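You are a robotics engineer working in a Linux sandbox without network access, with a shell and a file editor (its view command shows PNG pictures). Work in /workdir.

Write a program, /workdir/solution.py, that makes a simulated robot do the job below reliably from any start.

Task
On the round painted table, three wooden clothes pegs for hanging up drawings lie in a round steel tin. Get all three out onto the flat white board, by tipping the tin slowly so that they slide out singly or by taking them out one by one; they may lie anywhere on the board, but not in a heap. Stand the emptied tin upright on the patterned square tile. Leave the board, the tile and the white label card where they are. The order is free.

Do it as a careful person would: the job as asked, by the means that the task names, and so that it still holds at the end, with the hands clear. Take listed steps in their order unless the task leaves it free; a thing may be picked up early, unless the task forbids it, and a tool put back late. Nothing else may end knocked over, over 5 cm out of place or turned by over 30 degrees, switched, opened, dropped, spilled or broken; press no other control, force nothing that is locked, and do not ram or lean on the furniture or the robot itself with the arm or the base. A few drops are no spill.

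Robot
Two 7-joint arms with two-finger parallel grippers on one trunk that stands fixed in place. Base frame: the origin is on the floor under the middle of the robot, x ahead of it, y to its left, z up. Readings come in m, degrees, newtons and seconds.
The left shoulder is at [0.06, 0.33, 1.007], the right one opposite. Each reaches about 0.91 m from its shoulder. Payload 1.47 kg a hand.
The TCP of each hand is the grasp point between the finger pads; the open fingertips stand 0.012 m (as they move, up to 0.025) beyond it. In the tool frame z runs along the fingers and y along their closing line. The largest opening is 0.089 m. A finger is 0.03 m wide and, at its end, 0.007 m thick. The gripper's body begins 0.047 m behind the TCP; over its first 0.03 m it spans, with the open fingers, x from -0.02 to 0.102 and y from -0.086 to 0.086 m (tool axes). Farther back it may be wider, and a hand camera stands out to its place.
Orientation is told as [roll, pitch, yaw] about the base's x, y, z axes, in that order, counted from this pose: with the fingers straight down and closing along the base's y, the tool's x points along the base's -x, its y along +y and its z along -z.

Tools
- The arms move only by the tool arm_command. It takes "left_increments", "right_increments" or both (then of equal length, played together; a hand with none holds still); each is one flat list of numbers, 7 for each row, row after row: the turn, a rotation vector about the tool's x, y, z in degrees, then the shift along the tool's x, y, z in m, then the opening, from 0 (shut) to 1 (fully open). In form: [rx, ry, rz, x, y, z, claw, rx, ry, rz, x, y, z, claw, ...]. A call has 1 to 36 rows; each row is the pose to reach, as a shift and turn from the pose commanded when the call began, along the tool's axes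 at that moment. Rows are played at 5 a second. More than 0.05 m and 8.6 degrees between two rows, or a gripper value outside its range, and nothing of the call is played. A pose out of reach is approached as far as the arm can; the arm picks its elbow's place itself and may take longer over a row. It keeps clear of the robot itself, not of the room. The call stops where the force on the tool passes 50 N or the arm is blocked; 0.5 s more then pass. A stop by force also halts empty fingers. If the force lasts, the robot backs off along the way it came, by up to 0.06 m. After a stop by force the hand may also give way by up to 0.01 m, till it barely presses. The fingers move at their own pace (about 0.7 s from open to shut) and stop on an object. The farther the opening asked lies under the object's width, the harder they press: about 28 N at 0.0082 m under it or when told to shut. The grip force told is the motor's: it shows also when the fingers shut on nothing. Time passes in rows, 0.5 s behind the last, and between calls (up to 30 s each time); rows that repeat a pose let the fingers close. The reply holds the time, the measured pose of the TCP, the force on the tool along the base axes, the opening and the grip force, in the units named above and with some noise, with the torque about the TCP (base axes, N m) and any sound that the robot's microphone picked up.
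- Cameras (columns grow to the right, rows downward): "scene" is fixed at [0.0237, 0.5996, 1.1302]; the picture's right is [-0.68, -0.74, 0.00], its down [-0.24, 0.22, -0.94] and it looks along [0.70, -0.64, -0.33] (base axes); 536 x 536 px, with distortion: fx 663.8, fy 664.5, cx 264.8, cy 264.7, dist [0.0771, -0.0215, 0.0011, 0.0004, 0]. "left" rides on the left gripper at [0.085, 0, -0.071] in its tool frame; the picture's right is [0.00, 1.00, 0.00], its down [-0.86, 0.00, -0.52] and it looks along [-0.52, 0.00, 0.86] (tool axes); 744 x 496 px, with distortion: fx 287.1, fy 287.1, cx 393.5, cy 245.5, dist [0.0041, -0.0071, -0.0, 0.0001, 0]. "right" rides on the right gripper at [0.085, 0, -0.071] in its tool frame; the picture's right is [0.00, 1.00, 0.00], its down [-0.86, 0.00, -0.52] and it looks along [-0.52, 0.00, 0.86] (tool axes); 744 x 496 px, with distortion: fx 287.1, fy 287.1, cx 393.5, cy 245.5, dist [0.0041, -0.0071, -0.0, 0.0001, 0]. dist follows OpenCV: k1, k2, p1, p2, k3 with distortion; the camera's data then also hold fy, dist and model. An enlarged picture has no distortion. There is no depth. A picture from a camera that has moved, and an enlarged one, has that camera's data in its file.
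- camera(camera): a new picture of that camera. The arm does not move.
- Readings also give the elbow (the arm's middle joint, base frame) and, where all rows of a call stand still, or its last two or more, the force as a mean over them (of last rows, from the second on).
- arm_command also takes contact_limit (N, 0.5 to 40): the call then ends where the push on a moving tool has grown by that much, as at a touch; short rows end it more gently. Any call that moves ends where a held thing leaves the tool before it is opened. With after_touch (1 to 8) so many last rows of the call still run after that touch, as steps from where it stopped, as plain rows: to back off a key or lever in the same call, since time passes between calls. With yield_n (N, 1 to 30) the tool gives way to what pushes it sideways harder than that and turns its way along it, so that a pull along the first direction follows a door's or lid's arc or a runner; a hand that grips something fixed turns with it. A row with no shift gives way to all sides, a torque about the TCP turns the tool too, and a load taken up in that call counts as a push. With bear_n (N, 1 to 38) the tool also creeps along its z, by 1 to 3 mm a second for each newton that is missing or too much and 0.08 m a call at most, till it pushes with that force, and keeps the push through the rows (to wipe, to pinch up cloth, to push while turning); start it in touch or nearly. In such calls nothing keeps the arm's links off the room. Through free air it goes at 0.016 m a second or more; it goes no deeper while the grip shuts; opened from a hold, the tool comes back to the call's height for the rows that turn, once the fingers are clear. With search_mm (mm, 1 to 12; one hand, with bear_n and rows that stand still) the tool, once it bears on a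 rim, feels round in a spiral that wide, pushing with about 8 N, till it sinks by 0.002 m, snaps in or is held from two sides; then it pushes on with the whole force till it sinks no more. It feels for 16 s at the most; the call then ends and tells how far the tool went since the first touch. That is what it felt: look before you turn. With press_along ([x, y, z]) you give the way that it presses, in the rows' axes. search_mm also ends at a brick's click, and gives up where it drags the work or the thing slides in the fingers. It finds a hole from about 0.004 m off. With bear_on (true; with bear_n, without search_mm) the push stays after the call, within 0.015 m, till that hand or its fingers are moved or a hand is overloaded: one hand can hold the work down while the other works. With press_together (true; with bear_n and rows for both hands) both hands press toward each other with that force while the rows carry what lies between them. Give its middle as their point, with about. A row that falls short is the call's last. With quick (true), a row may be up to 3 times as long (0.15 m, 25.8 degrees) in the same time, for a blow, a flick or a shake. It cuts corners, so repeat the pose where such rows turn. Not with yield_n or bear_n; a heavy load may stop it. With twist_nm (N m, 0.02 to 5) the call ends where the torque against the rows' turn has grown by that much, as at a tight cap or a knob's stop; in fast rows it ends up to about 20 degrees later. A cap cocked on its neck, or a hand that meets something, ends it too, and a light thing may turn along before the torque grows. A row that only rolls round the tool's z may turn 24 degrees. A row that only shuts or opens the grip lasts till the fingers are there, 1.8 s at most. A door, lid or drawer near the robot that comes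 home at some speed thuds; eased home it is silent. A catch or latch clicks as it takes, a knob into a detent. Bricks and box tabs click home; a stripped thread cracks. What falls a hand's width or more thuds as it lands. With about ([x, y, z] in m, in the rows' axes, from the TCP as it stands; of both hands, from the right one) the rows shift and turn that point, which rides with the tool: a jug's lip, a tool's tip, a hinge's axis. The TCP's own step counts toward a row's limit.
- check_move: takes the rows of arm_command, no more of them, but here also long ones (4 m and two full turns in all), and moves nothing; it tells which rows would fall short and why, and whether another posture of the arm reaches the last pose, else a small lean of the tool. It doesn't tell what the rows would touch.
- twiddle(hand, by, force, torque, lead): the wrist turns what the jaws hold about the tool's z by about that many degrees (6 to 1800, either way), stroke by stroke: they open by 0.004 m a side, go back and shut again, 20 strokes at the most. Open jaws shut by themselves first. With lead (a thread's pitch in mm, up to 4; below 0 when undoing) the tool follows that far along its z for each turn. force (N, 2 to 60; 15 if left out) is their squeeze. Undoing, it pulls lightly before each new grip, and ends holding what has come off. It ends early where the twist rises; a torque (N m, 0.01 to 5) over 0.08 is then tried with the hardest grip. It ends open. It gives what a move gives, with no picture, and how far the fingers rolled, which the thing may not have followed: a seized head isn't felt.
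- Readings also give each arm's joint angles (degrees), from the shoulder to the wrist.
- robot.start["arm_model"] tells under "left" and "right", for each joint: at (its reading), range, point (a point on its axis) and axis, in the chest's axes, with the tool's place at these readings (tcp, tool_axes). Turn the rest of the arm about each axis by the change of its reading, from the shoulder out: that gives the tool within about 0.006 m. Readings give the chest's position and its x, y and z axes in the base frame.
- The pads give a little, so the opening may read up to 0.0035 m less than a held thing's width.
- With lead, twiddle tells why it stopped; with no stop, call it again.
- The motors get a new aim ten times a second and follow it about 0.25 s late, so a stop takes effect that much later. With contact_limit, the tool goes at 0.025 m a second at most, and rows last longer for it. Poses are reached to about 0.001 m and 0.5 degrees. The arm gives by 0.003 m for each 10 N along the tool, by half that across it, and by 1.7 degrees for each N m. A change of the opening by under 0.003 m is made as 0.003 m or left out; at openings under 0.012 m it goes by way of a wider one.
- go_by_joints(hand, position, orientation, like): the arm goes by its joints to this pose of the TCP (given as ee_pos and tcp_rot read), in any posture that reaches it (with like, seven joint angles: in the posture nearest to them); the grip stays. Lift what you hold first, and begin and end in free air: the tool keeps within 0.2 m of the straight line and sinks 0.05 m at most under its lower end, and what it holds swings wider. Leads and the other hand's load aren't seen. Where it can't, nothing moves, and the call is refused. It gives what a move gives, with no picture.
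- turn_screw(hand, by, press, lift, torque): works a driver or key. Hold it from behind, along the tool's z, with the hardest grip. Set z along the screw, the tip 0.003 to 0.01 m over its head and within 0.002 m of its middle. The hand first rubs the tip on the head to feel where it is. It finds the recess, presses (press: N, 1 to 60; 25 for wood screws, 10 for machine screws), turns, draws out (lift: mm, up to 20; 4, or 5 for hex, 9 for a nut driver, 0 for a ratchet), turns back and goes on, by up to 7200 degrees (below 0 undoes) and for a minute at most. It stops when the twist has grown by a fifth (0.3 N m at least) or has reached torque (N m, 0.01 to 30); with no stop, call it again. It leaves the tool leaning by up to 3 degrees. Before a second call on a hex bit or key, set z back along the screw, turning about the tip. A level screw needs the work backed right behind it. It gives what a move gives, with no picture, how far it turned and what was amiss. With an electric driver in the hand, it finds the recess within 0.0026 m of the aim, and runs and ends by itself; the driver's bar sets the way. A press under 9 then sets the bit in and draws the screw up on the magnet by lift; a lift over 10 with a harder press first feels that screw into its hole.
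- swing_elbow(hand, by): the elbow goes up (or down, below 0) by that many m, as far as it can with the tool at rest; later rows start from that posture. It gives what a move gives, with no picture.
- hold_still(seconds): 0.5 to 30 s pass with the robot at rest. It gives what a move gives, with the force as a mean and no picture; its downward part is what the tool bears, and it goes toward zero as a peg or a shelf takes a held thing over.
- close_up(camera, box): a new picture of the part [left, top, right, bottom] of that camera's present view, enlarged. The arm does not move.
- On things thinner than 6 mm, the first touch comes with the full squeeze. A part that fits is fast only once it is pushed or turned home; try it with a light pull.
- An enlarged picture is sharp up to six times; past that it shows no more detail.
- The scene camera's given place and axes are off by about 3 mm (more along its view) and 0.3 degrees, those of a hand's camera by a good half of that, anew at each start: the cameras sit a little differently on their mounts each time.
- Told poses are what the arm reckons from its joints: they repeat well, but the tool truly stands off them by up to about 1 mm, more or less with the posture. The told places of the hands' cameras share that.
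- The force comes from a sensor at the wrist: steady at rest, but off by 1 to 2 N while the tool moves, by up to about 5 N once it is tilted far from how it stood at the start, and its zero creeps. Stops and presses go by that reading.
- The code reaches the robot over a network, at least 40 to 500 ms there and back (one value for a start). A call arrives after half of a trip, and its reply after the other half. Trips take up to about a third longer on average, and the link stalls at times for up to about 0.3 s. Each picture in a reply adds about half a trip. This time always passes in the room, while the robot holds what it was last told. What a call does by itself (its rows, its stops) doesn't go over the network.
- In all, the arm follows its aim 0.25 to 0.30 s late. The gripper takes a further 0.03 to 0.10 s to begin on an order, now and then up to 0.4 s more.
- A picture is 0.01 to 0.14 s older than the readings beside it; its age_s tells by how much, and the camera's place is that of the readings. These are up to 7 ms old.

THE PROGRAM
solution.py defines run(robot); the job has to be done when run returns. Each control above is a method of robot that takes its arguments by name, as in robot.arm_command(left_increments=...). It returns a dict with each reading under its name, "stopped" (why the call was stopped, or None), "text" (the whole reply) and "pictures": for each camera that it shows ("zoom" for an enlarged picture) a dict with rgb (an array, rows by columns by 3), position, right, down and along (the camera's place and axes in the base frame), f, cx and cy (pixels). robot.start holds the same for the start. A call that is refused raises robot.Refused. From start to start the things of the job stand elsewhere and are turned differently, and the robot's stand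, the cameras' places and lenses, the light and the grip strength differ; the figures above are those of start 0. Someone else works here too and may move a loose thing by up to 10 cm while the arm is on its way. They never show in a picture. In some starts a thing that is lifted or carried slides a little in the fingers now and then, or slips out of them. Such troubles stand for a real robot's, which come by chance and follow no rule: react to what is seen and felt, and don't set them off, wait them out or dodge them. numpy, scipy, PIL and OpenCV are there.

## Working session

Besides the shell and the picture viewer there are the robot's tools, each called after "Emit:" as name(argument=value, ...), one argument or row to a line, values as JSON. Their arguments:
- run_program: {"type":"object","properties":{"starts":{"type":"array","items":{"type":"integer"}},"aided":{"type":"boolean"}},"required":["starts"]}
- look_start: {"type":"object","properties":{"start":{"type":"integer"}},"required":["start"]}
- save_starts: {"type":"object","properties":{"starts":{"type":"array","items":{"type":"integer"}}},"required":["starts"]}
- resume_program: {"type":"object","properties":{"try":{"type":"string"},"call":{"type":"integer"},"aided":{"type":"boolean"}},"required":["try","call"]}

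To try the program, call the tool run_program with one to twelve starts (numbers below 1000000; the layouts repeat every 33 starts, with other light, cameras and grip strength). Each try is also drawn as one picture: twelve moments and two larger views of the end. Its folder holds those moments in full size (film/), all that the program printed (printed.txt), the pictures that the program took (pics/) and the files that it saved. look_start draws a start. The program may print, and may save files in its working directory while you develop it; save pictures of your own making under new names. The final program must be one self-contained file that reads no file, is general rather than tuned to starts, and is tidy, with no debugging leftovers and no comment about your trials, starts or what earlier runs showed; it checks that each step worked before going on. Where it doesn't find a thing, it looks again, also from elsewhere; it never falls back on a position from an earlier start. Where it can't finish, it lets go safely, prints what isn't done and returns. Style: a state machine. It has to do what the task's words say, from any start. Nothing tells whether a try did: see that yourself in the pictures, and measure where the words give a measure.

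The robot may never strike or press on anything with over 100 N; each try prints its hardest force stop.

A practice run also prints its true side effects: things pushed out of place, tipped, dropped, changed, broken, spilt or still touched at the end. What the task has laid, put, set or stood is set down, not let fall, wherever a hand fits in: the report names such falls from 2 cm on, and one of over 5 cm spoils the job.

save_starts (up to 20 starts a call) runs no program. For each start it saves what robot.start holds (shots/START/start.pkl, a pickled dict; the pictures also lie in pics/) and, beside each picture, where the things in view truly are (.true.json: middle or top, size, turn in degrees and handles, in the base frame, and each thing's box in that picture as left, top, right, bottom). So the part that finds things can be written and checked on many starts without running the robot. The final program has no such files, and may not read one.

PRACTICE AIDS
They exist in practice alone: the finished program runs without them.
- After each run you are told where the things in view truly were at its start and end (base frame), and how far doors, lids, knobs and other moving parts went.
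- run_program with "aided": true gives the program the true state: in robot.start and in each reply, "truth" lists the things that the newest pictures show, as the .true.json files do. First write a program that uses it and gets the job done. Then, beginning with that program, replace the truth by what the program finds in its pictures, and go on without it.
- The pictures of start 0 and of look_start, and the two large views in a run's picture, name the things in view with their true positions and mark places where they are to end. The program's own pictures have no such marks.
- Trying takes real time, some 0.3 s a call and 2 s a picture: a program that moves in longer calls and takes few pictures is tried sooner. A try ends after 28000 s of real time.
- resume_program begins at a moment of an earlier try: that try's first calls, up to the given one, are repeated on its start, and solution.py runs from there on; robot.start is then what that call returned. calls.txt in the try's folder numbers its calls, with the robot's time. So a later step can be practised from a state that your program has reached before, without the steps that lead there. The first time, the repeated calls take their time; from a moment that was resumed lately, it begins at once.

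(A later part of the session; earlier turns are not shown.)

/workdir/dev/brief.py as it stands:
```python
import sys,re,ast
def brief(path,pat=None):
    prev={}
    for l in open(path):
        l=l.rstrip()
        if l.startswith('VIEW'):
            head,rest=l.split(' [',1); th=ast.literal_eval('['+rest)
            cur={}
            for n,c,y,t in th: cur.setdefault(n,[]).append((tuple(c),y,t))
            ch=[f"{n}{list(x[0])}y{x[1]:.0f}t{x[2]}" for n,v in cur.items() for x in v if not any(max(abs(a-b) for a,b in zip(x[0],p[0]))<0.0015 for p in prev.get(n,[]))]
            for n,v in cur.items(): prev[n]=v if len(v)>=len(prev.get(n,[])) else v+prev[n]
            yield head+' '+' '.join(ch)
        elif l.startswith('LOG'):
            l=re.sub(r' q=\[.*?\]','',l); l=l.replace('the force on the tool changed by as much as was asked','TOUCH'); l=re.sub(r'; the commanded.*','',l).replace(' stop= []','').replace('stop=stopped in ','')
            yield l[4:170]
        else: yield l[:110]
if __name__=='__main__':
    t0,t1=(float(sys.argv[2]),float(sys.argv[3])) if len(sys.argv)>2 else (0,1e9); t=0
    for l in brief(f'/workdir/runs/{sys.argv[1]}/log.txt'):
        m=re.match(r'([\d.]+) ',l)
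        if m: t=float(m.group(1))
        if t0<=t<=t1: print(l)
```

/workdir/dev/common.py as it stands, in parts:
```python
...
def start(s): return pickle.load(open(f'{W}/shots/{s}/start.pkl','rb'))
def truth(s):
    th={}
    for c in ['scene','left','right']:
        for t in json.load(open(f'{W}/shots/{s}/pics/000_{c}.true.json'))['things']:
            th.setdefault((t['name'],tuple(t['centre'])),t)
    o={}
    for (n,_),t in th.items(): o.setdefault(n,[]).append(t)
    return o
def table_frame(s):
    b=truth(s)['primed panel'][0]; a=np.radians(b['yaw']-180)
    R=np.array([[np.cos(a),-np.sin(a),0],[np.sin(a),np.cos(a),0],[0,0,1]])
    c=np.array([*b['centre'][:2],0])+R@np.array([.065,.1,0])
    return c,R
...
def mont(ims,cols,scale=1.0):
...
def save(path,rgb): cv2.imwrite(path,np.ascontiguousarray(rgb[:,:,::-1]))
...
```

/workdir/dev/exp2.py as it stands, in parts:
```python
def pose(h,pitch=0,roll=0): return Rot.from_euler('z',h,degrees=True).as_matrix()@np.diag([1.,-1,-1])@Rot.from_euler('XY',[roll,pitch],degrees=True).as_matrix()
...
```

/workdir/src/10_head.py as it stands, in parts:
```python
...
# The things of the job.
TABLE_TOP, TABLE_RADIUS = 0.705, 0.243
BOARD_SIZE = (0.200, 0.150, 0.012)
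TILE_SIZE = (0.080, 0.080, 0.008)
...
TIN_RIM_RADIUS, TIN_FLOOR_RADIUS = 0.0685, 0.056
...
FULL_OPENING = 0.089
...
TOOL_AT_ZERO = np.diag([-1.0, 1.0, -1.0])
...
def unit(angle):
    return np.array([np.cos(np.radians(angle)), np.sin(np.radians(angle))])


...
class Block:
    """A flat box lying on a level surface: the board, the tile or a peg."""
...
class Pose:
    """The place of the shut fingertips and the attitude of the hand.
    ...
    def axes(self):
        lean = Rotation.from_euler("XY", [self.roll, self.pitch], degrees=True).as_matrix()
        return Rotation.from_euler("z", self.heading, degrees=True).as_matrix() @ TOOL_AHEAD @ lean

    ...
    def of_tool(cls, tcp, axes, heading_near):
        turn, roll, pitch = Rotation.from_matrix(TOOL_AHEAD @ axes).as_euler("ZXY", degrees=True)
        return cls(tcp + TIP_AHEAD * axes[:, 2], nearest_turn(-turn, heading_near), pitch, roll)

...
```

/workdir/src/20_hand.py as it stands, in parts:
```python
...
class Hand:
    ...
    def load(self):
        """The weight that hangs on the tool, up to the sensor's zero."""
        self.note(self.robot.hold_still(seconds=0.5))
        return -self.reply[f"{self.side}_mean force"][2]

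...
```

```bash
cd /workdir; for s in 8 11; do echo == $s; python dev/brief.py 007_start$s | grep -E 'VIEW.*(tin|survey)|_tin|get_clear|weight' | tail -26 | head -17; done; for s in 0 1 2 3 4 5 6 9 10; do echo -n "$s: "; python dev/brief.py 007_start$s | grep -E 'VIEW.*stand_tin|weight|pick_tin fingers' | sed 's/tip=.*w=/w=/' | tr '\n' ' '; echo; done
```

```text
== 8
99.0 l pick_tin lower tip=[0.5226, 0.1261, 0.7266] hpr=[-113.8, 0.1, 8.7] F=[-0.1, -0.4, 0.1] w=0.03 g=0.2
100.2 l pick_tin fingers tip=[0.5228, 0.1261, 0.7267] hpr=[-113.8, 0.0, 8.9] F=[0.3, -0.6, 0.3] w=0.0064 g=27.6
101.7 l pick_tin move tip=[0.5213, 0.1262, 0.7502] hpr=[-113.8, 0.1, 8.5] F=[0.4, -0.2, -2.2] w=0.0064 g=27.8
102.8 l pick_tin load tip=[0.5214, 0.1262, 0.75] hpr=[-113.8, 0.1, 8.5] F=[0.3, -0.4, -2.3] w=0.0064 g=27.7
weight 2.06
VIEW 14 stand_tin 102.8 ult[0.579, 0.101, 0.752]y-179t1
106.6 l stand_tin move tip=[0.6718, 0.1018, 0.7558] hpr=[-110.6, -0.1, 8.7] F=[0.0, -0.5, 0.6] w=0.0 g=22.6 row 13 (left hand): the held thing left the tool
107.9 l get_clear fingers tip=[0.672, 0.1018, 0.7576] hpr=[-110.6, -0.1, 8.9] F=[-0.8, 0.3, 2.9] w=0.024 g=0.2
109.1 l get_clear move tip=[0.671, 0.1013, 0.7947] hpr=[-110.6, -0.0, 8.7] F=[0.2, -0.3, 0.2] w=0.024 g=0.0
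VIEW 15 survey 115.7 ult[0.74, 0.064, 0.738]y175t0
121.4 l pick_tin move tip=[0.6812, 0.0873, 0.8342] hpr=[-111.2, 0.2, 8.4] F=[-0.2, -0.5, 0.2] w=0.0888 g=0.0
VIEW 16 pick_tin 121.4 
122.8 l pick_tin move tip=[0.6812, 0.087, 0.7753] hpr=[-111.2, 0.2, 8.4] F=[0.2, -0.8, 0.2] w=0.0296 g=0.1
123.9 l pick_tin load tip=[0.6811, 0.0871, 0.7754] hpr=[-111.2, 0.2, 8.5] F=[0.2, -0.6, 0.2] w=0.0296 g=0.1
126.4 l pick_tin lower tip=[0.681, 0.0869, 0.7348] hpr=[-111.2, 0.2, 8.4] F=[0.2, -0.5, -0.4] w=0.0296 g=0.0
127.7 l pick_tin fingers tip=[0.6811, 0.087, 0.7349] hpr=[-111.1, 0.2, 8.6] F=[0.2, -0.7, -0.3] w=0.0048 g=26.6
129.1 l pick_tin move tip=[0.6804, 0.0864, 0.7582] hpr=[-111.1, 0.2, 8.3] F=[0.4, -0.3, -2.8] w=0.0048 g=26.9
== 11
103.3 l pick_tin lower tip=[0.4727, 0.1275, 0.7276] hpr=[-116.0, -0.2, 8.4] F=[-0.1, -0.5, 0.3] w=0.0296 g=0.1
104.6 l pick_tin fingers tip=[0.4728, 0.1275, 0.7279] hpr=[-116.0, -0.2, 8.7] F=[-0.1, -0.5, 0.9] w=0.0064 g=28.1
106.1 l pick_tin move tip=[0.4721, 0.1281, 0.7521] hpr=[-116.0, -0.2, 8.2] F=[-0.3, -0.4, -2.4] w=0.0064 g=28.0
107.2 l pick_tin load tip=[0.4721, 0.128, 0.7519] hpr=[-116.0, -0.2, 8.2] F=[-0.2, -0.7, -2.2] w=0.0064 g=27.5
weight 2.29
VIEW 14 stand_tin 107.2 ult[0.528, 0.101, 0.753]y180t1
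110.4 l stand_tin move tip=[0.5802, 0.1157, 0.7559] hpr=[-112.5, -0.2, 8.3] F=[-0.8, -0.4, 0.4] w=0.0 g=22.8 row 10 (left hand): the held thing left the tool
111.5 l get_clear fingers tip=[0.5801, 0.1157, 0.7557] hpr=[-112.5, -0.1, 8.4] F=[-0.1, -0.6, -0.3] w=0.024 g=0.0
112.7 l get_clear move tip=[0.5797, 0.1156, 0.7941] hpr=[-112.5, -0.2, 8.4] F=[-0.3, -0.4, -0.2] w=0.024 g=0.1
VIEW 15 survey 119.1 ult[0.635, 0.078, 0.738]y169t0
124.7 l pick_tin move tip=[0.5772, 0.1035, 0.8344] hpr=[-113.7, 0.1, 8.4] F=[0.2, -0.9, 0.1] w=0.0888 g=0.0
VIEW 16 pick_tin 124.7 
126.5 l pick_tin move tip=[0.577, 0.1035, 0.7748] hpr=[-113.7, 0.0, 8.5] F=[0.0, -0.4, 0.1] w=0.0296 g=0.2
127.6 l pick_tin load tip=[0.577, 0.1037, 0.775] hpr=[-113.6, -0.0, 8.5] F=[0.1, -0.2, 0.4] w=0.0296 g=0.1
130.2 l pick_tin lower tip=[0.577, 0.1035, 0.735] hpr=[-113.6, -0.0, 8.5] F=[0.1, 0.1, 0.2] w=0.0296 g=0.1
131.5 l pick_tin fingers tip=[0.577, 0.1035, 0.7351] hpr=[-113.7, 0.0, 8.6] F=[-0.6, 0.2, 0.4] w=0.0036 g=25.3
133.0 l pick_tin move tip=[0.5767, 0.1036, 0.7588] hpr=[-113.6, -0.0, 8.3] F=[0.1, -0.5, -2.3] w=0.0036 g=25.9
0: 112.1 l pick_tin fingers w=0.0055 g=27.7 weight 1.6700000000000002 VIEW 16 stand_tin 114.6 ult[0.577, 0.127, 0.752]y-2t1 VIEW 17 stand_tin 118.7 ult[0.737, 0.223, 0.752]y11t1 
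1: 108.4 l pick_tin fingers w=0.0065 g=27.5 weight 1.83 VIEW 14 stand_tin 111.2 ult[0.578, 0.101, 0.752]y180t1 VIEW 15 stand_tin 115.4 ult[0.732, 0.111, 0.753]y-174t1 
2: 99.9 l pick_tin fingers w=0.0043 g=19.9 weight 1.96 VIEW 14 stand_tin 102.4 ult[0.639, 0.211, 0.752]y4t1 VIEW 15 stand_tin 106.5 ult[0.79, 0.121, 0.752]y0t1 
3: 127.3 l pick_tin fingers w=0.006 g=27.8 weight 2.3 VIEW 16 stand_tin 130.1 ult[0.529, 0.151, 0.753]y-179t1 VIEW 17 stand_tin 134.7 ult[0.707, 0.171, 0.753]y-172t1 
4: 111.4 l pick_tin fingers w=0.0051 g=26.3 weight 2.17 VIEW 16 stand_tin 113.8 ult[0.578, 0.149, 0.753]y179t1 VIEW 17 stand_tin 118.5 ult[0.794, 0.166, 0.754]y-174t1 
5: 108.0 l pick_tin fingers w=0.0065 g=28.6 weight 2.3600000000000003 VIEW 14 stand_tin 110.9 ult[0.548, 0.113, 0.752]y0t1 VIEW 15 stand_tin 115.6 ult[0.701, 0.006, 0.752]y-3t1 
6: 108.1 l pick_tin fingers w=0.0035 g=26.1 weight 2.22 VIEW 14 stand_tin 110.8 ult[0.621, 0.166, 0.752]y-157t2 VIEW 15 stand_tin 116.3 ult[0.847, 0.18, 0.752]y-152t2 
9: 97.1 l pick_tin fingers w=0.0065 g=27.9 weight 2.25 VIEW 14 stand_tin 99.6 ult[0.495, 0.157, 0.752]y-175t1 VIEW 15 stand_tin 104.5 ult[0.715, 0.194, 0.753]y-165t1 
10: 123.9 l pick_tin fingers w=0.0052 g=26.9 weight 2.27 VIEW 16 stand_tin 126.7 ult[0.559, 0.078, 0.753]y172t1 VIEW 17 stand_tin 131.9 ult[0.774, 0.15, 0.753]y-176t1 
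```

```bash
cd /workdir; for s in 0 3 4 10; do echo == $s; python dev/brief.py 007_start$s | grep -B5 -A4 get_clear | head -12; done
```

```text
== 0
VIEW 10 pick_peg 64.6 
plan 0 Pose(tip=array([0.581, 0.151, 0.709]), heading=-1.0, pitch=0, roll=0) 0.024 0.006 Block(centre=array([0
65.8 l pick_peg move tip=[0.5806, 0.1521, 0.7665] hpr=[-1.1, 0.0, -0.1] F=[0.2, -0.2, 0.0] w=0.024 g=0.0
70.4 l pick_peg lower tip=[0.5818, 0.1511, 0.7105] hpr=[-1.1, 0.1, -0.1] F=[-0.1, 0.0, 0.4] w=0.024 g=0.1 row 20 (left hand): TOUCH
71.4 l pick_peg fingers tip=[0.5807, 0.1519, 0.7102] hpr=[-1.1, 0.1, -0.1] F=[0.2, -0.2, 0.2] w=0.0 g=22.7
72.5 l get_clear fingers tip=[0.5808, 0.1518, 0.7104] hpr=[-1.1, 0.1, -0.1] F=[0.3, 0.0, 0.4] w=0.024 g=0.0
73.9 l get_clear move tip=[0.5808, 0.1516, 0.7949] hpr=[-1.1, 0.1, -0.1] F=[0.0, 0.3, -0.1] w=0.024 g=0.0
76.9 l survey move tip=[0.5571, 0.1309, 1.077] hpr=[-21.8, 35.3, 0.1] F=[-0.2, 0.2, -0.2] w=0.0888 g=0.1
VIEW 11 survey 76.9 clo[0.568, 0.123, 0.714]y5t0
plan 0 Pose(tip=array([0.568, 0.123, 0.709]), heading=5.0, pitch=0, roll=0) 0.024 0.006 Block(centre=array([0.
80.1 l pick_peg move tip=[0.567, 0.1233, 0.7958] hpr=[5.3, -0.1, -0.1] F=[0.1, 0.1, -0.1] w=0.0888 g=0.1
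== 3
VIEW 10 pick_peg 72.8 
plan 0 Pose(tip=array([0.53 , 0.175, 0.709]), heading=-2.842170943040401e-14, pitch=0, roll=0) 0.024 0.006 Blo
74.5 l pick_peg move tip=[0.5311, 0.1753, 0.7672] hpr=[-0.3, -0.2, 0.1] F=[-0.1, 0.0, 0.2] w=0.024 g=0.0
79.5 l pick_peg lower tip=[0.5308, 0.1749, 0.7104] hpr=[-0.3, -0.2, -0.0] F=[-0.2, 0.1, 0.3] w=0.024 g=0.1 row 21 (left hand): TOUCH
80.8 l pick_peg fingers tip=[0.5308, 0.1749, 0.7103] hpr=[-0.3, -0.2, 0.1] F=[-0.1, 0.1, -0.1] w=0.0 g=23.2
82.3 l get_clear fingers tip=[0.5296, 0.175, 0.7104] hpr=[-0.3, -0.2, -0.0] F=[-0.1, 0.0, 0.0] w=0.024 g=0.0
83.8 l get_clear move tip=[0.5297, 0.1751, 0.7949] hpr=[-0.3, -0.2, 0.1] F=[0.0, -0.4, 0.0] w=0.024 g=0.1
87.2 l survey move tip=[0.5016, 0.1217, 1.0793] hpr=[-25.1, 29.7, 0.3] F=[-0.2, -0.3, -0.6] w=0.0888 g=0.0
VIEW 11 survey 87.2 clo[0.533, 0.142, 0.714]y-179t0
plan 0 Pose(tip=array([0.533, 0.142, 0.709]), heading=1.0, pitch=0, roll=0) 0.024 0.006 Block(centre=array([0.
90.9 l pick_peg move tip=[0.5322, 0.1428, 0.7971] hpr=[1.1, 0.2, 0.0] F=[0.2, -0.2, 0.0] w=0.0888 g=0.2
== 4
VIEW 10 pick_peg 63.0 
plan 0 Pose(tip=array([0.58 , 0.177, 0.709]), heading=-1.4210854715202004e-14, pitch=0, roll=0) 0.024 0.006 Bl
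64.2 l pick_peg move tip=[0.5813, 0.1765, 0.7677] hpr=[-0.0, -0.5, 0.2] F=[0.3, 0.1, 0.1] w=0.024 g=0.0
69.0 l pick_peg lower tip=[0.5808, 0.1767, 0.7082] hpr=[-0.0, -0.5, 0.2] F=[0.0, 0.2, -0.2] w=0.024 g=0.1 row 21 (left hand): TOUCH
70.2 l pick_peg fingers tip=[0.5808, 0.1767, 0.7082] hpr=[-0.0, -0.5, 0.2] F=[0.0, 0.2, -0.1] w=0.0 g=22.0
71.3 l get_clear fingers tip=[0.5808, 0.1767, 0.7082] hpr=[-0.0, -0.5, 0.2] F=[0.0, 0.1, -0.1] w=0.024 g=0.1
72.7 l get_clear move tip=[0.5803, 0.1773, 0.7958] hpr=[-0.0, -0.3, 0.2] F=[0.4, 0.3, 0.1] w=0.024 g=0.0
75.9 l survey move tip=[0.5412, 0.1221, 1.0783] hpr=[-23.2, 30.8, -0.2] F=[0.4, 0.1, 0.7] w=0.089 g=0.0
VIEW 11 survey 75.9 clo[0.577, 0.121, 0.714]y-175t0
plan 0 Pose(tip=array([0.58496956, 0.12169725, 0.709     ]), heading=5.0, pitch=0, roll=0) 0.024 0.00579173615
79.2 l pick_peg move tip=[0.5852, 0.1218, 0.7968] hpr=[4.9, 0.4, -0.2] F=[0.5, 0.0, 0.5] w=0.089 g=0.0
== 10
VIEW 10 pick_peg 71.4 
plan 0 Pose(tip=array([0.564, 0.107, 0.709]), heading=-7.999999999999972, pitch=0, roll=0) 0.024 0.006 Block(c
73.0 l pick_peg move tip=[0.5645, 0.1071, 0.7666] hpr=[-8.0, -0.2, 0.1] F=[0.2, -0.1, 0.1] w=0.024 g=0.2
77.9 l pick_peg lower tip=[0.5639, 0.107, 0.7081] hpr=[-8.1, -0.2, 0.1] F=[0.1, 0.1, 0.3] w=0.0236 g=0.0 row 21 (left hand): TOUCH
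79.1 l pick_peg fingers tip=[0.5639, 0.107, 0.708] hpr=[-8.1, -0.2, 0.1] F=[0.1, 0.0, 0.1] w=0.0 g=22.6
80.2 l get_clear fingers tip=[0.5639, 0.1069, 0.7081] hpr=[-8.1, -0.2, 0.1] F=[0.2, -0.1, 0.2] w=0.024 g=0.1
81.8 l get_clear move tip=[0.5639, 0.1074, 0.7952] hpr=[-8.1, -0.1, 0.1] F=[0.1, 0.0, 0.2] w=0.024 g=0.1
85.0 l survey move tip=[0.5327, 0.0893, 1.0777] hpr=[-27.0, 33.0, -0.1] F=[-0.1, 0.3, -0.5] w=0.0888 g=0.1
VIEW 11 survey 85.0 clo[0.546, 0.068, 0.714]y178t0 ult[0.56, 0.078, 0.73]y172t0
plan 0 Pose(tip=array([0.546, 0.068, 0.709]), heading=-2.0, pitch=0, roll=0) 0.024 0.006 Block(centre=array([ 
88.6 l pick_peg move tip=[0.5463, 0.0689, 0.7968] hpr=[-1.9, 0.2, -0.2] F=[0.3, 0.3, -0.1] w=0.0888 g=0.0
```

```bash
cd /workdir; cat >> dev/common.py <<'E'
def view(run,n):
    d=pickle.load(open(f'{W}/runs/{run}/view{n:03d}.pkl','rb'))
    d['picture']['rgb']=cv2.imdecode(d['png'],cv2.IMREAD_COLOR); return d
E
cd dev; python - <<'E'
from common import *
ims=[view('007_start3',n)['picture']['rgb'] for n in (3,4,5,15,16,17)]
save('/workdir/pics/m.png',mont(ims,2,0.9))
E
```

```text
(no output)
```

View /workdir/pics/m.png

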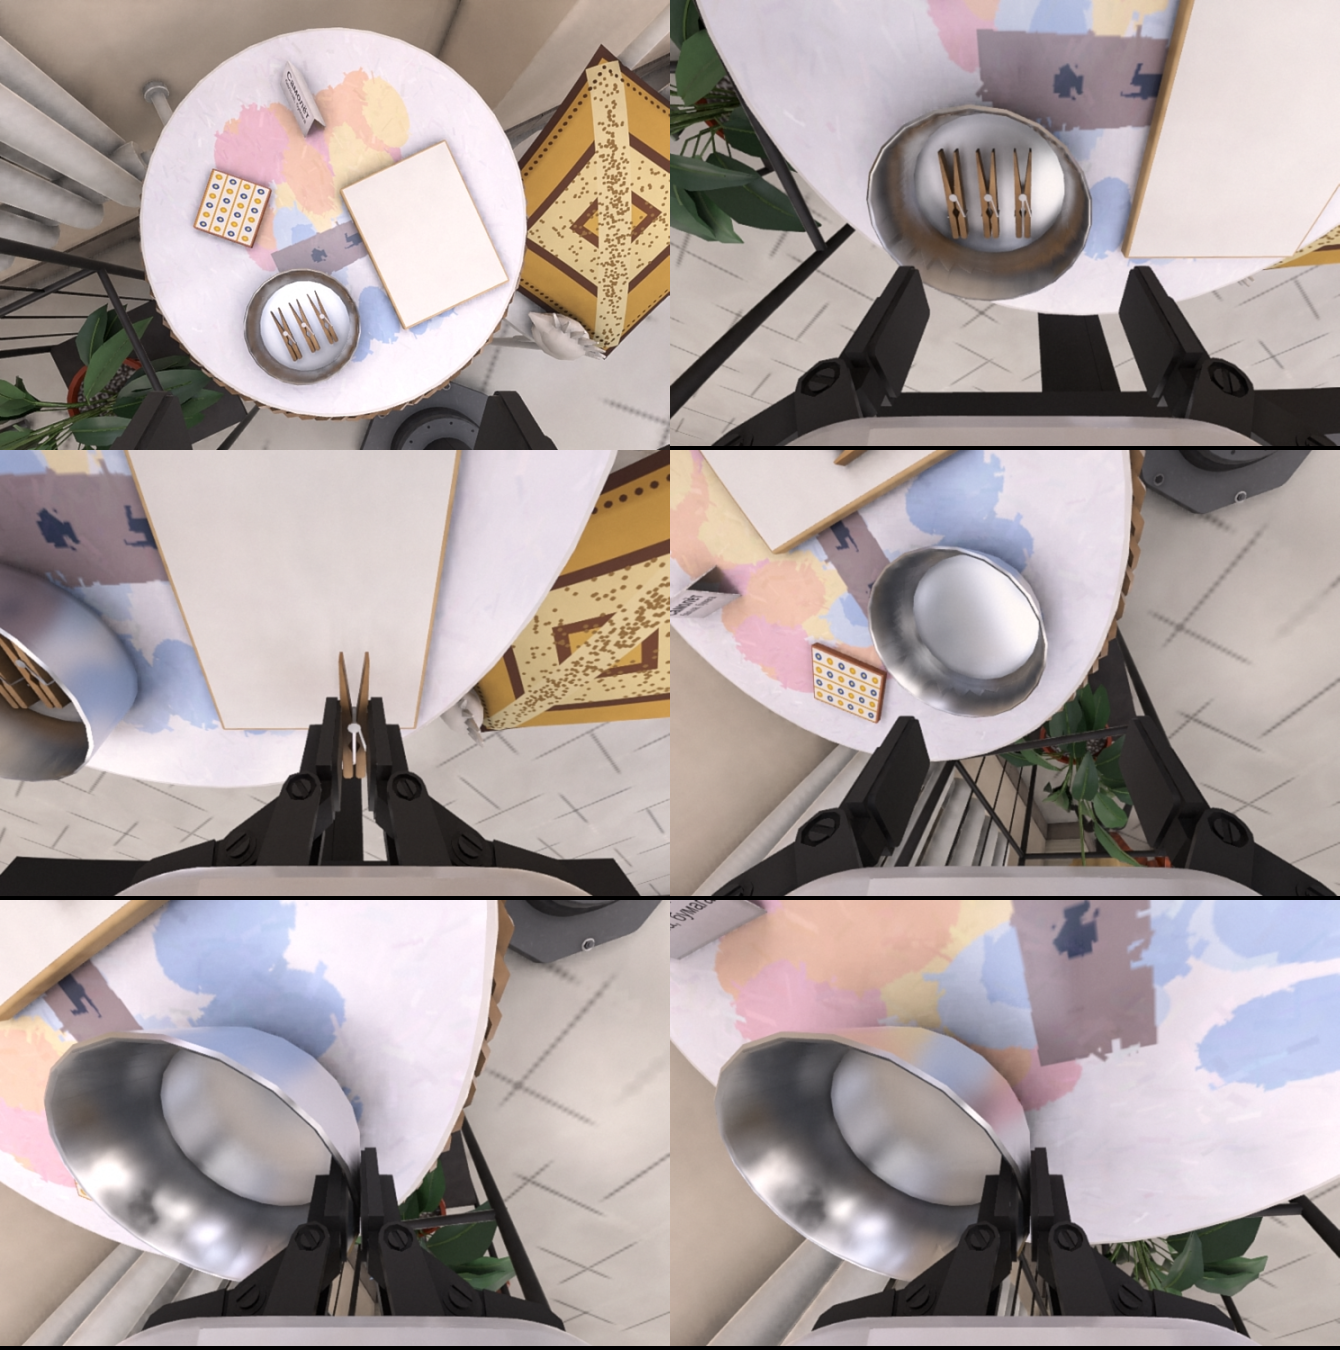

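```bash
cd /workdir; cat > src/30_vision.py <<'E'


# ---------------------------------------------------------------- seeing

class View:
    """A picture of a hand's camera, and which part of it the hand leaves free."""

    def __init__(self, picture, pose, opening):
        self.position = np.array(picture["position"], float)
        self.axes = np.array([picture["right"], picture["down"], picture["along"]], float)
        self.focal = picture["f"], picture.get("fy", picture["f"])
        self.middle = picture["cx"], picture["cy"]
        self.distortion = picture.get("dist", np.zeros(5))
        self.colours = picture["rgb"].astype(np.float32)
        self.free = np.ones(self.colours.shape[:2], np.float32)
        for side in (-1, 1):
            finger = [(x, side * y, -back) for x in (-0.018, 0.018)
                      for y, back in ((opening / 2 - 0.002, -0.002), (opening / 2 + 0.013, -0.002),
                                      (opening / 2 + 0.04, 0.05), (opening / 2 - 0.002, 0.1), (0.1, 0.1))]
            self.free[self.covered_by(pose.tip + np.array(finger) @ pose.axes.T)] = 0

    def project(self, points):
        """The column and row of points; far outside the picture for those the camera cannot see."""
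        right, down, along = np.moveaxis((points - self.position) @ self.axes.T, -1, 0)
        ahead = along > 0.25 * np.hypot(right, down)
        x, y = (value / np.where(ahead, along, 1.0) for value in (right, down))
        k1, k2, p1, p2, k3 = self.distortion
        r2 = np.minimum(x * x + y * y, 3.0)
        gain = 1 + r2 * (k1 + r2 * (k2 + r2 * k3))
        column = self.middle[0] + self.focal[0] * (x * gain + 2 * p1 * x * y + p2 * (r2 + 2 * x * x))
        row = self.middle[1] + self.focal[1] * (y * gain + 2 * p2 * x * y + p1 * (r2 + 2 * y * y))
        return np.where(ahead[..., None], np.stack([column, row], axis=-1), -1e4).astype(np.float32)

    def covered_by(self, points):
        """The pixels within the convex hull of points."""
        pixels = self.project(points)
        mask = np.zeros(self.free.shape, np.uint8)
        pixels = pixels[pixels[:, 0] > -1e4]
        if len(pixels) > 2:
            cv2.fillConvexPoly(mask, cv2.convexHull(np.round(pixels).astype(np.int32)), 1)
        return mask > 0


class Chart:
    """A view redrawn as from straight above, true to scale for all that lies at one height."""

    def __init__(self, view, centre, reach, step, height):
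        self.step = step
        steps = step * np.arange(-round(reach / step), round(reach / step) + 1)
        self.places = centre + np.stack(np.meshgrid(steps, steps), axis=-1)
        self.pixels = view.project(at_level(self.places, height))
        self.colours = self.redraw(view.colours)
        self.seen = cv2.erode(self.redraw(view.free), np.ones((5, 5))) > 0.99

    def redraw(self, image):
        return cv2.remap(image, self.pixels, None, cv2.INTER_LINEAR)

    def apart(self, point):
        return np.linalg.norm(self.places - point, axis=-1)


class Edges:
    """The edges in a chart, each as its strength (up to 1) and its doubled direction."""
    COARSENING = 2

    def __init__(self, chart):
        smooth = cv2.GaussianBlur(np.log(chart.colours + 30), (0, 0), 0.7)
        gradient = cv2.Sobel(smooth, -1, 1, 0) + 1j * cv2.Sobel(smooth, -1, 0, 1)
        field = (gradient ** 2).sum(axis=2)
        field *= chart.seen / (np.abs(field) + EDGE_FLOOR)
        layers = np.dstack([field.real, field.imag, np.abs(field), chart.seen]).astype(np.float32)
        every = slice(None, None, self.COARSENING)
        self.cos, self.sin, self.strength, self.seen = cv2.split(cv2.GaussianBlur(layers, (0, 0), 1.2)[every, every])
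        self.places, self.step = chart.places[every, every], chart.step * self.COARSENING

    def along(self, outline):
        """For each place, how much of a closed outline laid there runs along edges, and is seen."""
        tangent = (np.roll(outline, -1, axis=0) - np.roll(outline, 1, axis=0)) @ [1, 1j]
        normal = -(tangent / np.abs(tangent)) ** 2
        found = (spread_over(self.cos, outline / self.step, normal.real)
                 + spread_over(self.sin, outline / self.step, normal.imag))
        return found, spread_over(self.seen, outline / self.step, np.ones(len(outline)))


def at_level(places, height):
    return np.concatenate([places, np.full((*places.shape[:-1], 1), height)], axis=-1)


def circle(radius, count=240):
    return radius * unit(np.arange(count) * 360 / count).T


def spread_over(image, offsets, weights):
    """For each pixel, the weighted mean of the image at some offsets from it."""
    half = int(np.abs(offsets).max()) + 2
    kernel = np.zeros((2 * half + 1,) * 2, np.float32)
    corner, rest = np.divmod(offsets + half, 1)
    for shift in product((0, 1), repeat=2):
        columns, rows = (corner + shift).astype(int).T
        np.add.at(kernel, (rows, columns), weights * np.where(shift, rest, 1 - rest).prod(axis=1))
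    return cv2.filter2D(image, -1, kernel / len(offsets), borderType=cv2.BORDER_CONSTANT)


def summit(scores, places):
    """The best score, and its place to a fraction of the grid."""
    index = np.unravel_index(scores.argmax(), scores.shape)
    near = tuple(slice(max(i - 2, 0), i + 3) for i in index)
    weights = np.maximum(scores[near] - 0.85 * scores[index], 0)[..., None] + 1e-9
    return float(scores[index]), (weights * places[near]).sum(axis=(0, 1)) / weights.sum()


EDGE_FLOOR = 0.03
E
cat > dev/vis.py <<'E'
from common import *
import glob,time
exec(open('/workdir/src/10_head.py').read()); exec(open('/workdir/src/30_vision.py').read())
def start_views(s):
    st=start(s); out=[]
    for side in('left','right'):
        R=Rotation.from_euler('xyz',st[side+'_tcp_rot'],degrees=True).as_matrix()@TOOL_AT_ZERO
        out.append(View(st['pictures'][side],Pose.of_tool(np.array(st[side+'_ee_pos']),R,0),st[side+'_gripper_width']))
    return out
def run_views(tag=None,pattern='*'):
    for f in sorted(glob.glob(f'/workdir/runs/{pattern}/view*.pkl')):
        d=pickle.load(open(f,'rb'))
        if tag and d['tag'] not in tag: continue
        d['picture']['rgb']=cv2.imdecode(d['png'],cv2.IMREAD_COLOR)
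        d['name']=f.split('/')[-2]+'/'+f[-7:-4]; d['start']=int(f.split('/')[-2].split('start')[1])
        d['view']=View(d['picture'],Pose.of_tool(d['tcp'],d['axes'],0),d['opening'])
        d['things']={}
        for t in d['truth']: d['things'].setdefault(t['name'].split()[-1],[]).append(t)
        d['table']=table_frame(d['start']%33)[0][:2]
        yield d
def shown(v): return (v.colours*(0.45+0.55*v.free[...,None])+np.array([70,0,0])*(1-v.free[...,None])).clip(0,255).astype('u1')
E
cd dev; python - <<'E'
from vis import *
D={d['name']:d for d in run_views(pattern='007_start3')}
ims=[shown(D['007_start3/%03d'%n]['view']) for n in (1,3,4,5)]
d=D['007_start3/003']; ch=Chart(d['view'],d['table'],.3,.001,TABLE_TOP); e=Edges(ch)
ims.append(ch.colours.astype('u1')[50:550]); ims.append(cv2.resize((e.strength*255).astype('u1'),None,fx=2,fy=2)[50:550])
save('/workdir/pics/m.png',mont(ims,2,0.85))
# radii
R=[]
for d in run_views(['survey']):
    e=Edges(Chart(d['view'],d['table'],.3,.001,TABLE_TOP))
    best=max((summit(e.along(circle(r))[0],e.places)+(r,) for r in np.arange(.236,.256,.001)),key=lambda x:x[0])
    R.append((best[2],best[0],*(best[1]-d['table'])))
    if len(R)>25: break
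print(np.mean(R,0).round(4),np.std(R,0).round(4))
E
```

```text
[ 2.529e-01  8.423e-01 -5.000e-04  2.000e-04] [0.0013 0.019  0.0017 0.0018]
```

View /workdir/pics/m.png

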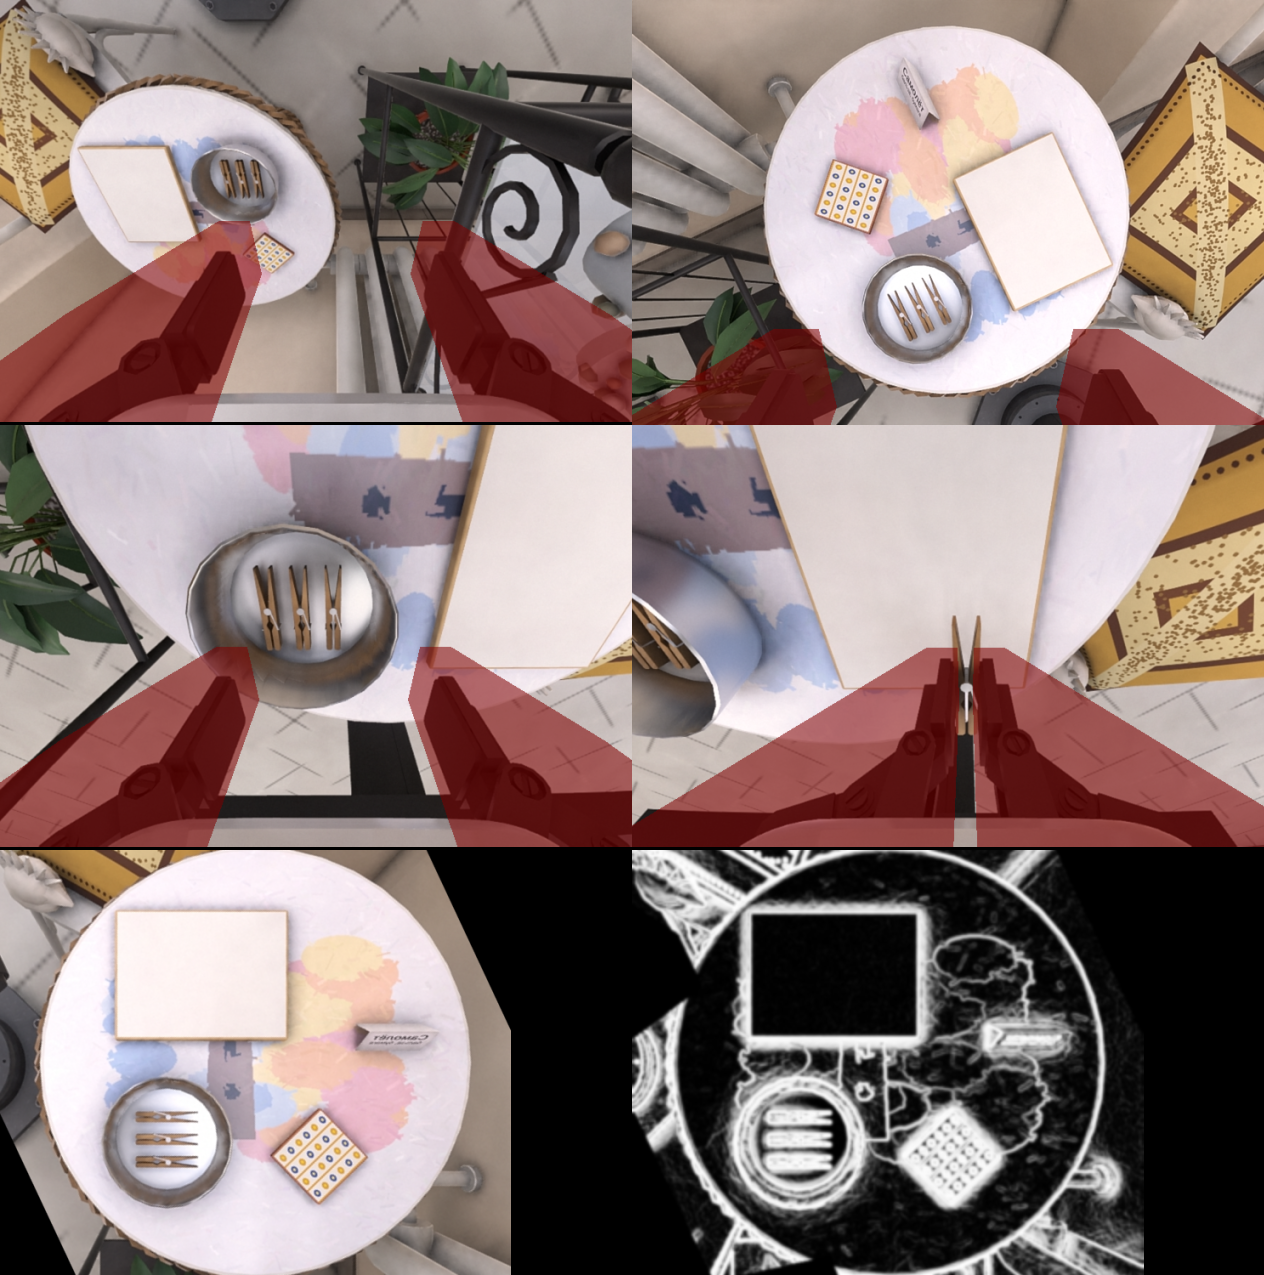

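```bash
cd /workdir; sed -i 's/TABLE_TOP, TABLE_RADIUS = 0.705, 0.243/TABLE_TOP, TABLE_RADIUS = 0.705, 0.253/' src/10_head.py
python - <<'E'
p='/workdir/src/30_vision.py'; s=open(p).read()
s=s.replace('''        for side in (-1, 1):
            finger = [(x, side * y, -back) for x in (-0.018, 0.018)
                      for y, back in ((opening / 2 - 0.002, -0.002), (opening / 2 + 0.013, -0.002),
                                      (opening / 2 + 0.04, 0.05), (opening / 2 - 0.002, 0.1), (0.1, 0.1))]
''','''        inner, drawn_back = opening / 2 - 0.001, 0.013 * (opening / FULL_OPENING) ** 2
        profile = (inner, drawn_back), (inner + 0.012, drawn_back), (inner + 0.025, 0.05), (0.1, 0.1), (inner, 0.1)
        for side in (-1, 1):
            finger = [(x, side * y, -back) for x in (-0.018, 0.018) for y, back in profile]
''')
s=s[:s.index("EDGE_FLOOR = 0.03")]+'''EDGE_FLOOR = 0.15


def circle_scores(views, radius, height, near, within, step):
    """For places around a point, how well a level circle there shows in the views."""
    edges = [Edges(Chart(view, near, within + radius + 0.01, step, height)) for view in views]
    found, seen = np.sum([each.along(circle(radius)) for each in edges], axis=0)
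    scores = found / np.maximum(seen, 0.6)
    return scores, edges[0].places
'''
open(p,'w').write(s)
E
cd dev; cat > t_table.py <<'E'
from vis import *
out=[]
for s in range(33):
    V=start_views(s); c=table_frame(s)[0][:2]
    sc,pl=circle_scores(V,TABLE_RADIUS,TABLE_TOP,np.array([.5,0]),.6,.003)
    b,p=summit(sc,pl); other=np.where(np.linalg.norm(pl-c,axis=-1)>.04,sc,0).max()
    t=np.array(truth(s)['ultrasonic bath'][0]['centre'][:2])
    sc,pl=circle_scores(V,TIN_RIM_RADIUS,.755,p,.22,.0015)
    sc=np.where(np.linalg.norm(pl-p,axis=-1)<.22,sc,0)
    b2,p2=summit(sc,pl); o2=np.where(np.linalg.norm(pl-t,axis=-1)>.025,sc,0).max()
    print(s,f'table {b:.2f}/{other:.2f} err {np.linalg.norm(p-c)*1e3:.0f}   tin {b2:.2f}/{o2:.2f} err {np.linalg.norm(p2-t)*1e3:.0f}')
E
time python t_table.py | paste - - 
```

```text
0 table 0.72/0.28 err 1   tin 0.66/0.28 err 2	1 table 0.77/0.31 err 1   tin 0.66/0.34 err 2
2 table 0.72/0.30 err 4   tin 0.59/0.25 err 2	3 table 0.74/0.33 err 0   tin 0.64/0.35 err 1
4 table 0.74/0.32 err 6   tin 0.56/0.32 err 3	5 table 0.72/0.30 err 4   tin 0.59/0.28 err 5
6 table 0.79/0.31 err 5   tin 0.61/0.32 err 2	7 table 0.73/0.31 err 1   tin 0.54/0.27 err 3
8 table 0.76/0.27 err 3   tin 0.66/0.36 err 2	9 table 0.70/0.33 err 0   tin 0.57/0.35 err 2
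10 table 0.73/0.31 err 2   tin 0.62/0.29 err 1	11 table 0.72/0.29 err 5   tin 0.62/0.31 err 1
12 table 0.75/0.31 err 2   tin 0.64/0.28 err 2	13 table 0.75/0.31 err 2   tin 0.66/0.37 err 1
14 table 0.71/0.30 err 2   tin 0.65/0.37 err 2	15 table 0.77/0.33 err 4   tin 0.60/0.34 err 5
16 table 0.75/0.29 err 2   tin 0.67/0.36 err 1	17 table 0.77/0.28 err 3   tin 0.59/0.38 err 4
18 table 0.68/0.35 err 2   tin 0.56/0.28 err 4	19 table 0.68/0.35 err 3   tin 0.58/0.30 err 1
20 table 0.73/0.32 err 3   tin 0.53/0.35 err 1	21 table 0.79/0.28 err 4   tin 0.62/0.33 err 2
22 table 0.75/0.33 err 4   tin 0.58/0.36 err 3	23 table 0.74/0.31 err 1   tin 0.59/0.36 err 2
24 table 0.76/0.25 err 3   tin 0.61/0.35 err 1	25 table 0.78/0.24 err 2   tin 0.75/0.35 err 1
26 table 0.74/0.30 err 3   tin 0.60/0.32 err 2	27 table 0.74/0.28 err 0   tin 0.60/0.27 err 3
28 table 0.74/0.33 err 3   tin 0.60/0.28 err 0	29 table 0.72/0.32 err 4   tin 0.66/0.31 err 2
30 table 0.72/0.33 err 5   tin 0.66/0.34 err 4	31 table 0.74/0.34 err 5   tin 0.61/0.31 err 2
32 table 0.63/0.34 err 2   tin 0.51/0.29 err 3	
real	0m7.823s
user	0m6.735s
sys	0m0.780s
```

```bash
cd /workdir; python - <<'E'
p='/workdir/src/30_vision.py'; s=open(p).read()
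s=s[:s.index("def circle_scores")]+'''def circle_scores(views, radius, height, near, reach, step):
    """For places around a point, how well a level circle there shows in the views."""
    edges = [Edges(Chart(view, near, reach, step, height)) for view in views]
    found, seen = np.sum([each.along(circle(radius)) for each in edges], axis=0)
    return found / np.maximum(seen, 0.6), edges[0].places


def block_scores(view, size, near, within, busy):
    edges = Edges(Chart(view, near, within + 0.6 * np.hypot(*size[:2]), 0.001, TABLE_TOP + size[2]))
    out=[]
    for yaw in np.arange(0, 90 if size[0] == size[1] else 180, 2.5):
        outline = Block(np.zeros(2), yaw, size).outline(80)
        found, seen = edges.along(outline)
        inside = np.concatenate([share * outline for share in np.arange(0.25, 0.9, 0.05)]) / edges.step
        strength = spread_over(edges.strength, inside, np.ones(len(inside)))
        out.append((yaw,found / np.maximum(seen, 0.6),strength/np.maximum(seen, 0.6)))
    return out,edges.places
'''
open(p,'w').write(s)
E
cd dev; cat > t_blocks.py <<'E'
from vis import *
for i,d in enumerate(run_views(['survey'])):
    T=truth(d['start']%33); th=d['things']
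    covered=th['bath'][0]['centre'][2]>.735
    if i%5 and not covered: continue
    line=d['name']
    for key,name,size in(('panel','primed panel',BOARD_SIZE),('tile','painted tile',TILE_SIZE)):
        t=th.get(key,T[name])[0]; c=np.array(t['centre'][:2])
        out,pl=block_scores(d['view'],size,d['table'],.22,0)
        F=np.array([o[1] for o in out]); S=np.array([o[2] for o in out])
        sc=F-S*.5 if key=='panel' else F*S
        sc=sc*(np.linalg.norm(pl-d['table'],axis=-1)<.22)
        near=np.linalg.norm(pl-c,axis=-1)<.015
        k=np.unravel_index(np.where(near,sc,-1).argmax(),sc.shape); k2=np.unravel_index(np.where(np.linalg.norm(pl-c,axis=-1)>.03,sc,-1).argmax(),sc.shape)
        line+=f" | {key} {sc[k]:.2f} ({F[k]:.2f},{S[k]:.2f}) other {sc[k2]:.2f} ({F[k2]:.2f},{S[k2]:.2f}) err {np.linalg.norm(pl[k[1:]]-c)*1e3:.0f}"
    print(line,'covered' if covered else '')
E
time python t_blocks.py
```

```text
006_start29/003 | panel 0.68 (0.68,0.00) other 0.34 (0.36,0.05) err 3 | tile 0.51 (0.72,0.71) other 0.18 (0.34,0.53) err 2 
006_start29/016 | panel 0.54 (0.67,0.26) other 0.23 (0.27,0.07) err 3 | tile 0.01 (0.14,0.08) other 0.24 (0.44,0.55) err 15 covered
007_start0/003 | panel 0.65 (0.66,0.02) other 0.32 (0.35,0.06) err 4 | tile 0.55 (0.77,0.71) other 0.17 (0.34,0.50) err 2 
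007_start0/018 | panel 0.53 (0.67,0.27) other 0.19 (0.24,0.10) err 4 | tile 0.01 (0.16,0.07) other 0.24 (0.44,0.55) err 15 covered
007_start1/016 | panel 0.51 (0.64,0.26) other 0.23 (0.30,0.14) err 4 | tile 0.01 (0.18,0.07) other 0.23 (0.41,0.56) err 15 covered
007_start10/014 | panel 0.52 (0.65,0.26) other 0.22 (0.36,0.28) err 1 | tile 0.52 (0.71,0.73) other 0.23 (0.42,0.55) err 2 
007_start10/018 | panel 0.51 (0.63,0.26) other 0.22 (0.28,0.11) err 1 | tile 0.01 (0.19,0.05) other 0.23 (0.41,0.55) err 15 covered
007_start11/012 | panel 0.56 (0.69,0.26) other 0.23 (0.36,0.26) err 3 | tile 0.54 (0.75,0.72) other 0.24 (0.42,0.56) err 2 
007_start11/015 | panel 0.56 (0.69,0.26) other 0.23 (0.29,0.11) err 3 | tile 0.05 (0.16,0.30) other 0.23 (0.39,0.59) err 15 covered
007_start11/019 | panel 0.55 (0.68,0.26) other 0.22 (0.27,0.09) err 3 | tile 0.01 (0.11,0.06) other 0.23 (0.39,0.58) err 15 covered
007_start2/009 | panel 0.57 (0.67,0.19) other 0.27 (0.37,0.20) err 4 | tile 0.55 (0.75,0.74) other 0.18 (0.34,0.53) err 2 
007_start2/016 | panel 0.54 (0.67,0.26) other 0.21 (0.27,0.12) err 4 | tile 0.01 (0.18,0.05) other 0.24 (0.43,0.55) err 15 covered
007_start3/009 | panel 0.56 (0.65,0.18) other 0.24 (0.35,0.22) err 1 | tile 0.55 (0.75,0.72) other 0.18 (0.33,0.53) err 2 
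007_start3/018 | panel 0.51 (0.64,0.25) other 0.24 (0.29,0.10) err 1 | tile 0.01 (0.15,0.04) other 0.23 (0.41,0.55) err 15 covered
007_start4/006 | panel 0.59 (0.65,0.11) other 0.30 (0.36,0.13) err 2 | tile 0.51 (0.72,0.72) other 0.16 (0.32,0.49) err 3 
007_start4/018 | panel 0.52 (0.65,0.26) other 0.22 (0.27,0.10) err 2 | tile 0.01 (0.17,0.06) other 0.22 (0.41,0.54) err 15 covered
007_start5/003 | panel 0.60 (0.60,0.00) other 0.32 (0.34,0.03) err 2 | tile 0.45 (0.66,0.67) other 0.15 (0.35,0.45) err 6 
007_start5/016 | panel 0.48 (0.61,0.25) other 0.25 (0.29,0.08) err 2 | tile 0.01 (0.15,0.05) other 0.24 (0.43,0.56) err 15 covered
007_start6/003 | panel 0.62 (0.63,0.00) other 0.33 (0.35,0.04) err 2 | tile 0.45 (0.67,0.68) other 0.15 (0.33,0.45) err 3 
007_start6/016 | panel 0.50 (0.63,0.25) other 0.23 (0.27,0.09) err 2 | tile 0.01 (0.15,0.07) other 0.23 (0.42,0.54) err 15 covered
007_start7/003 | panel 0.69 (0.70,0.02) other 0.33 (0.36,0.07) err 2 | tile 0.53 (0.75,0.72) other 0.20 (0.30,0.68) err 4 
007_start8/003 | panel 0.65 (0.65,0.00) other 0.33 (0.35,0.05) err 4 | tile 0.53 (0.72,0.74) other 0.20 (0.37,0.56) err 1 
007_start8/015 | panel 0.51 (0.64,0.25) other 0.23 (0.28,0.10) err 4 | tile 0.01 (0.13,0.12) other 0.23 (0.41,0.55) err 14 covered
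007_start8/019 | panel 0.50 (0.63,0.25) other 0.21 (0.25,0.07) err 4 | tile 0.01 (0.20,0.04) other 0.22 (0.41,0.55) err 14 covered
007_start9/016 | panel 0.55 (0.67,0.25) other 0.23 (0.28,0.10) err 1 | tile 0.01 (0.14,0.05) other 0.23 (0.42,0.54) err 15 covered
real	1m15.716s
user	1m11.817s
sys	0m1.903s
```

```bash
cd /workdir/dev; cat > t_wood.py <<'E'
from vis import *
ims=[]
names=['006_start29/004','007_start2/006','007_start6/004','007_start9/009','007_start10/012','007_start5/007']
for d in run_views(['survey','pick_peg']):
    if d['name'] not in names: continue
    ch=Chart(d['view'],d['table']+[-.05,0.02],.2,.001,.716)
    on=(ch.apart(d['table'])<.24)&ch.seen
    white=np.percentile(ch.colours[on],85,axis=0)
    L=np.log((ch.colours+10)/(white+10))
    chroma=L[...,0]-L[...,2]; dark=-L[...,1]
    ims+= [ch.colours.astype('u1'),(chroma*255).clip(0,255).astype('u1'),(dark*255).clip(0,255).astype('u1')]
    print(d['name'],d['tag'],white)
save('/workdir/pics/m.png',mont(ims,6,0.6))
E
python t_wood.py
```

```text
006_start29/004 pick_peg [216.125   215.      222.10254]
007_start10/012 pick_peg [224.91122 220.71094 220.11528]
007_start2/006 survey [253.40234 253.65439 254.20312]
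007_start5/007 pick_peg [254.78906 255.      255.     ]
007_start6/004 pick_peg [238.36719 230.96875 232.65625]
007_start9/009 survey [249.5625 238.9375 237.625 ]
```

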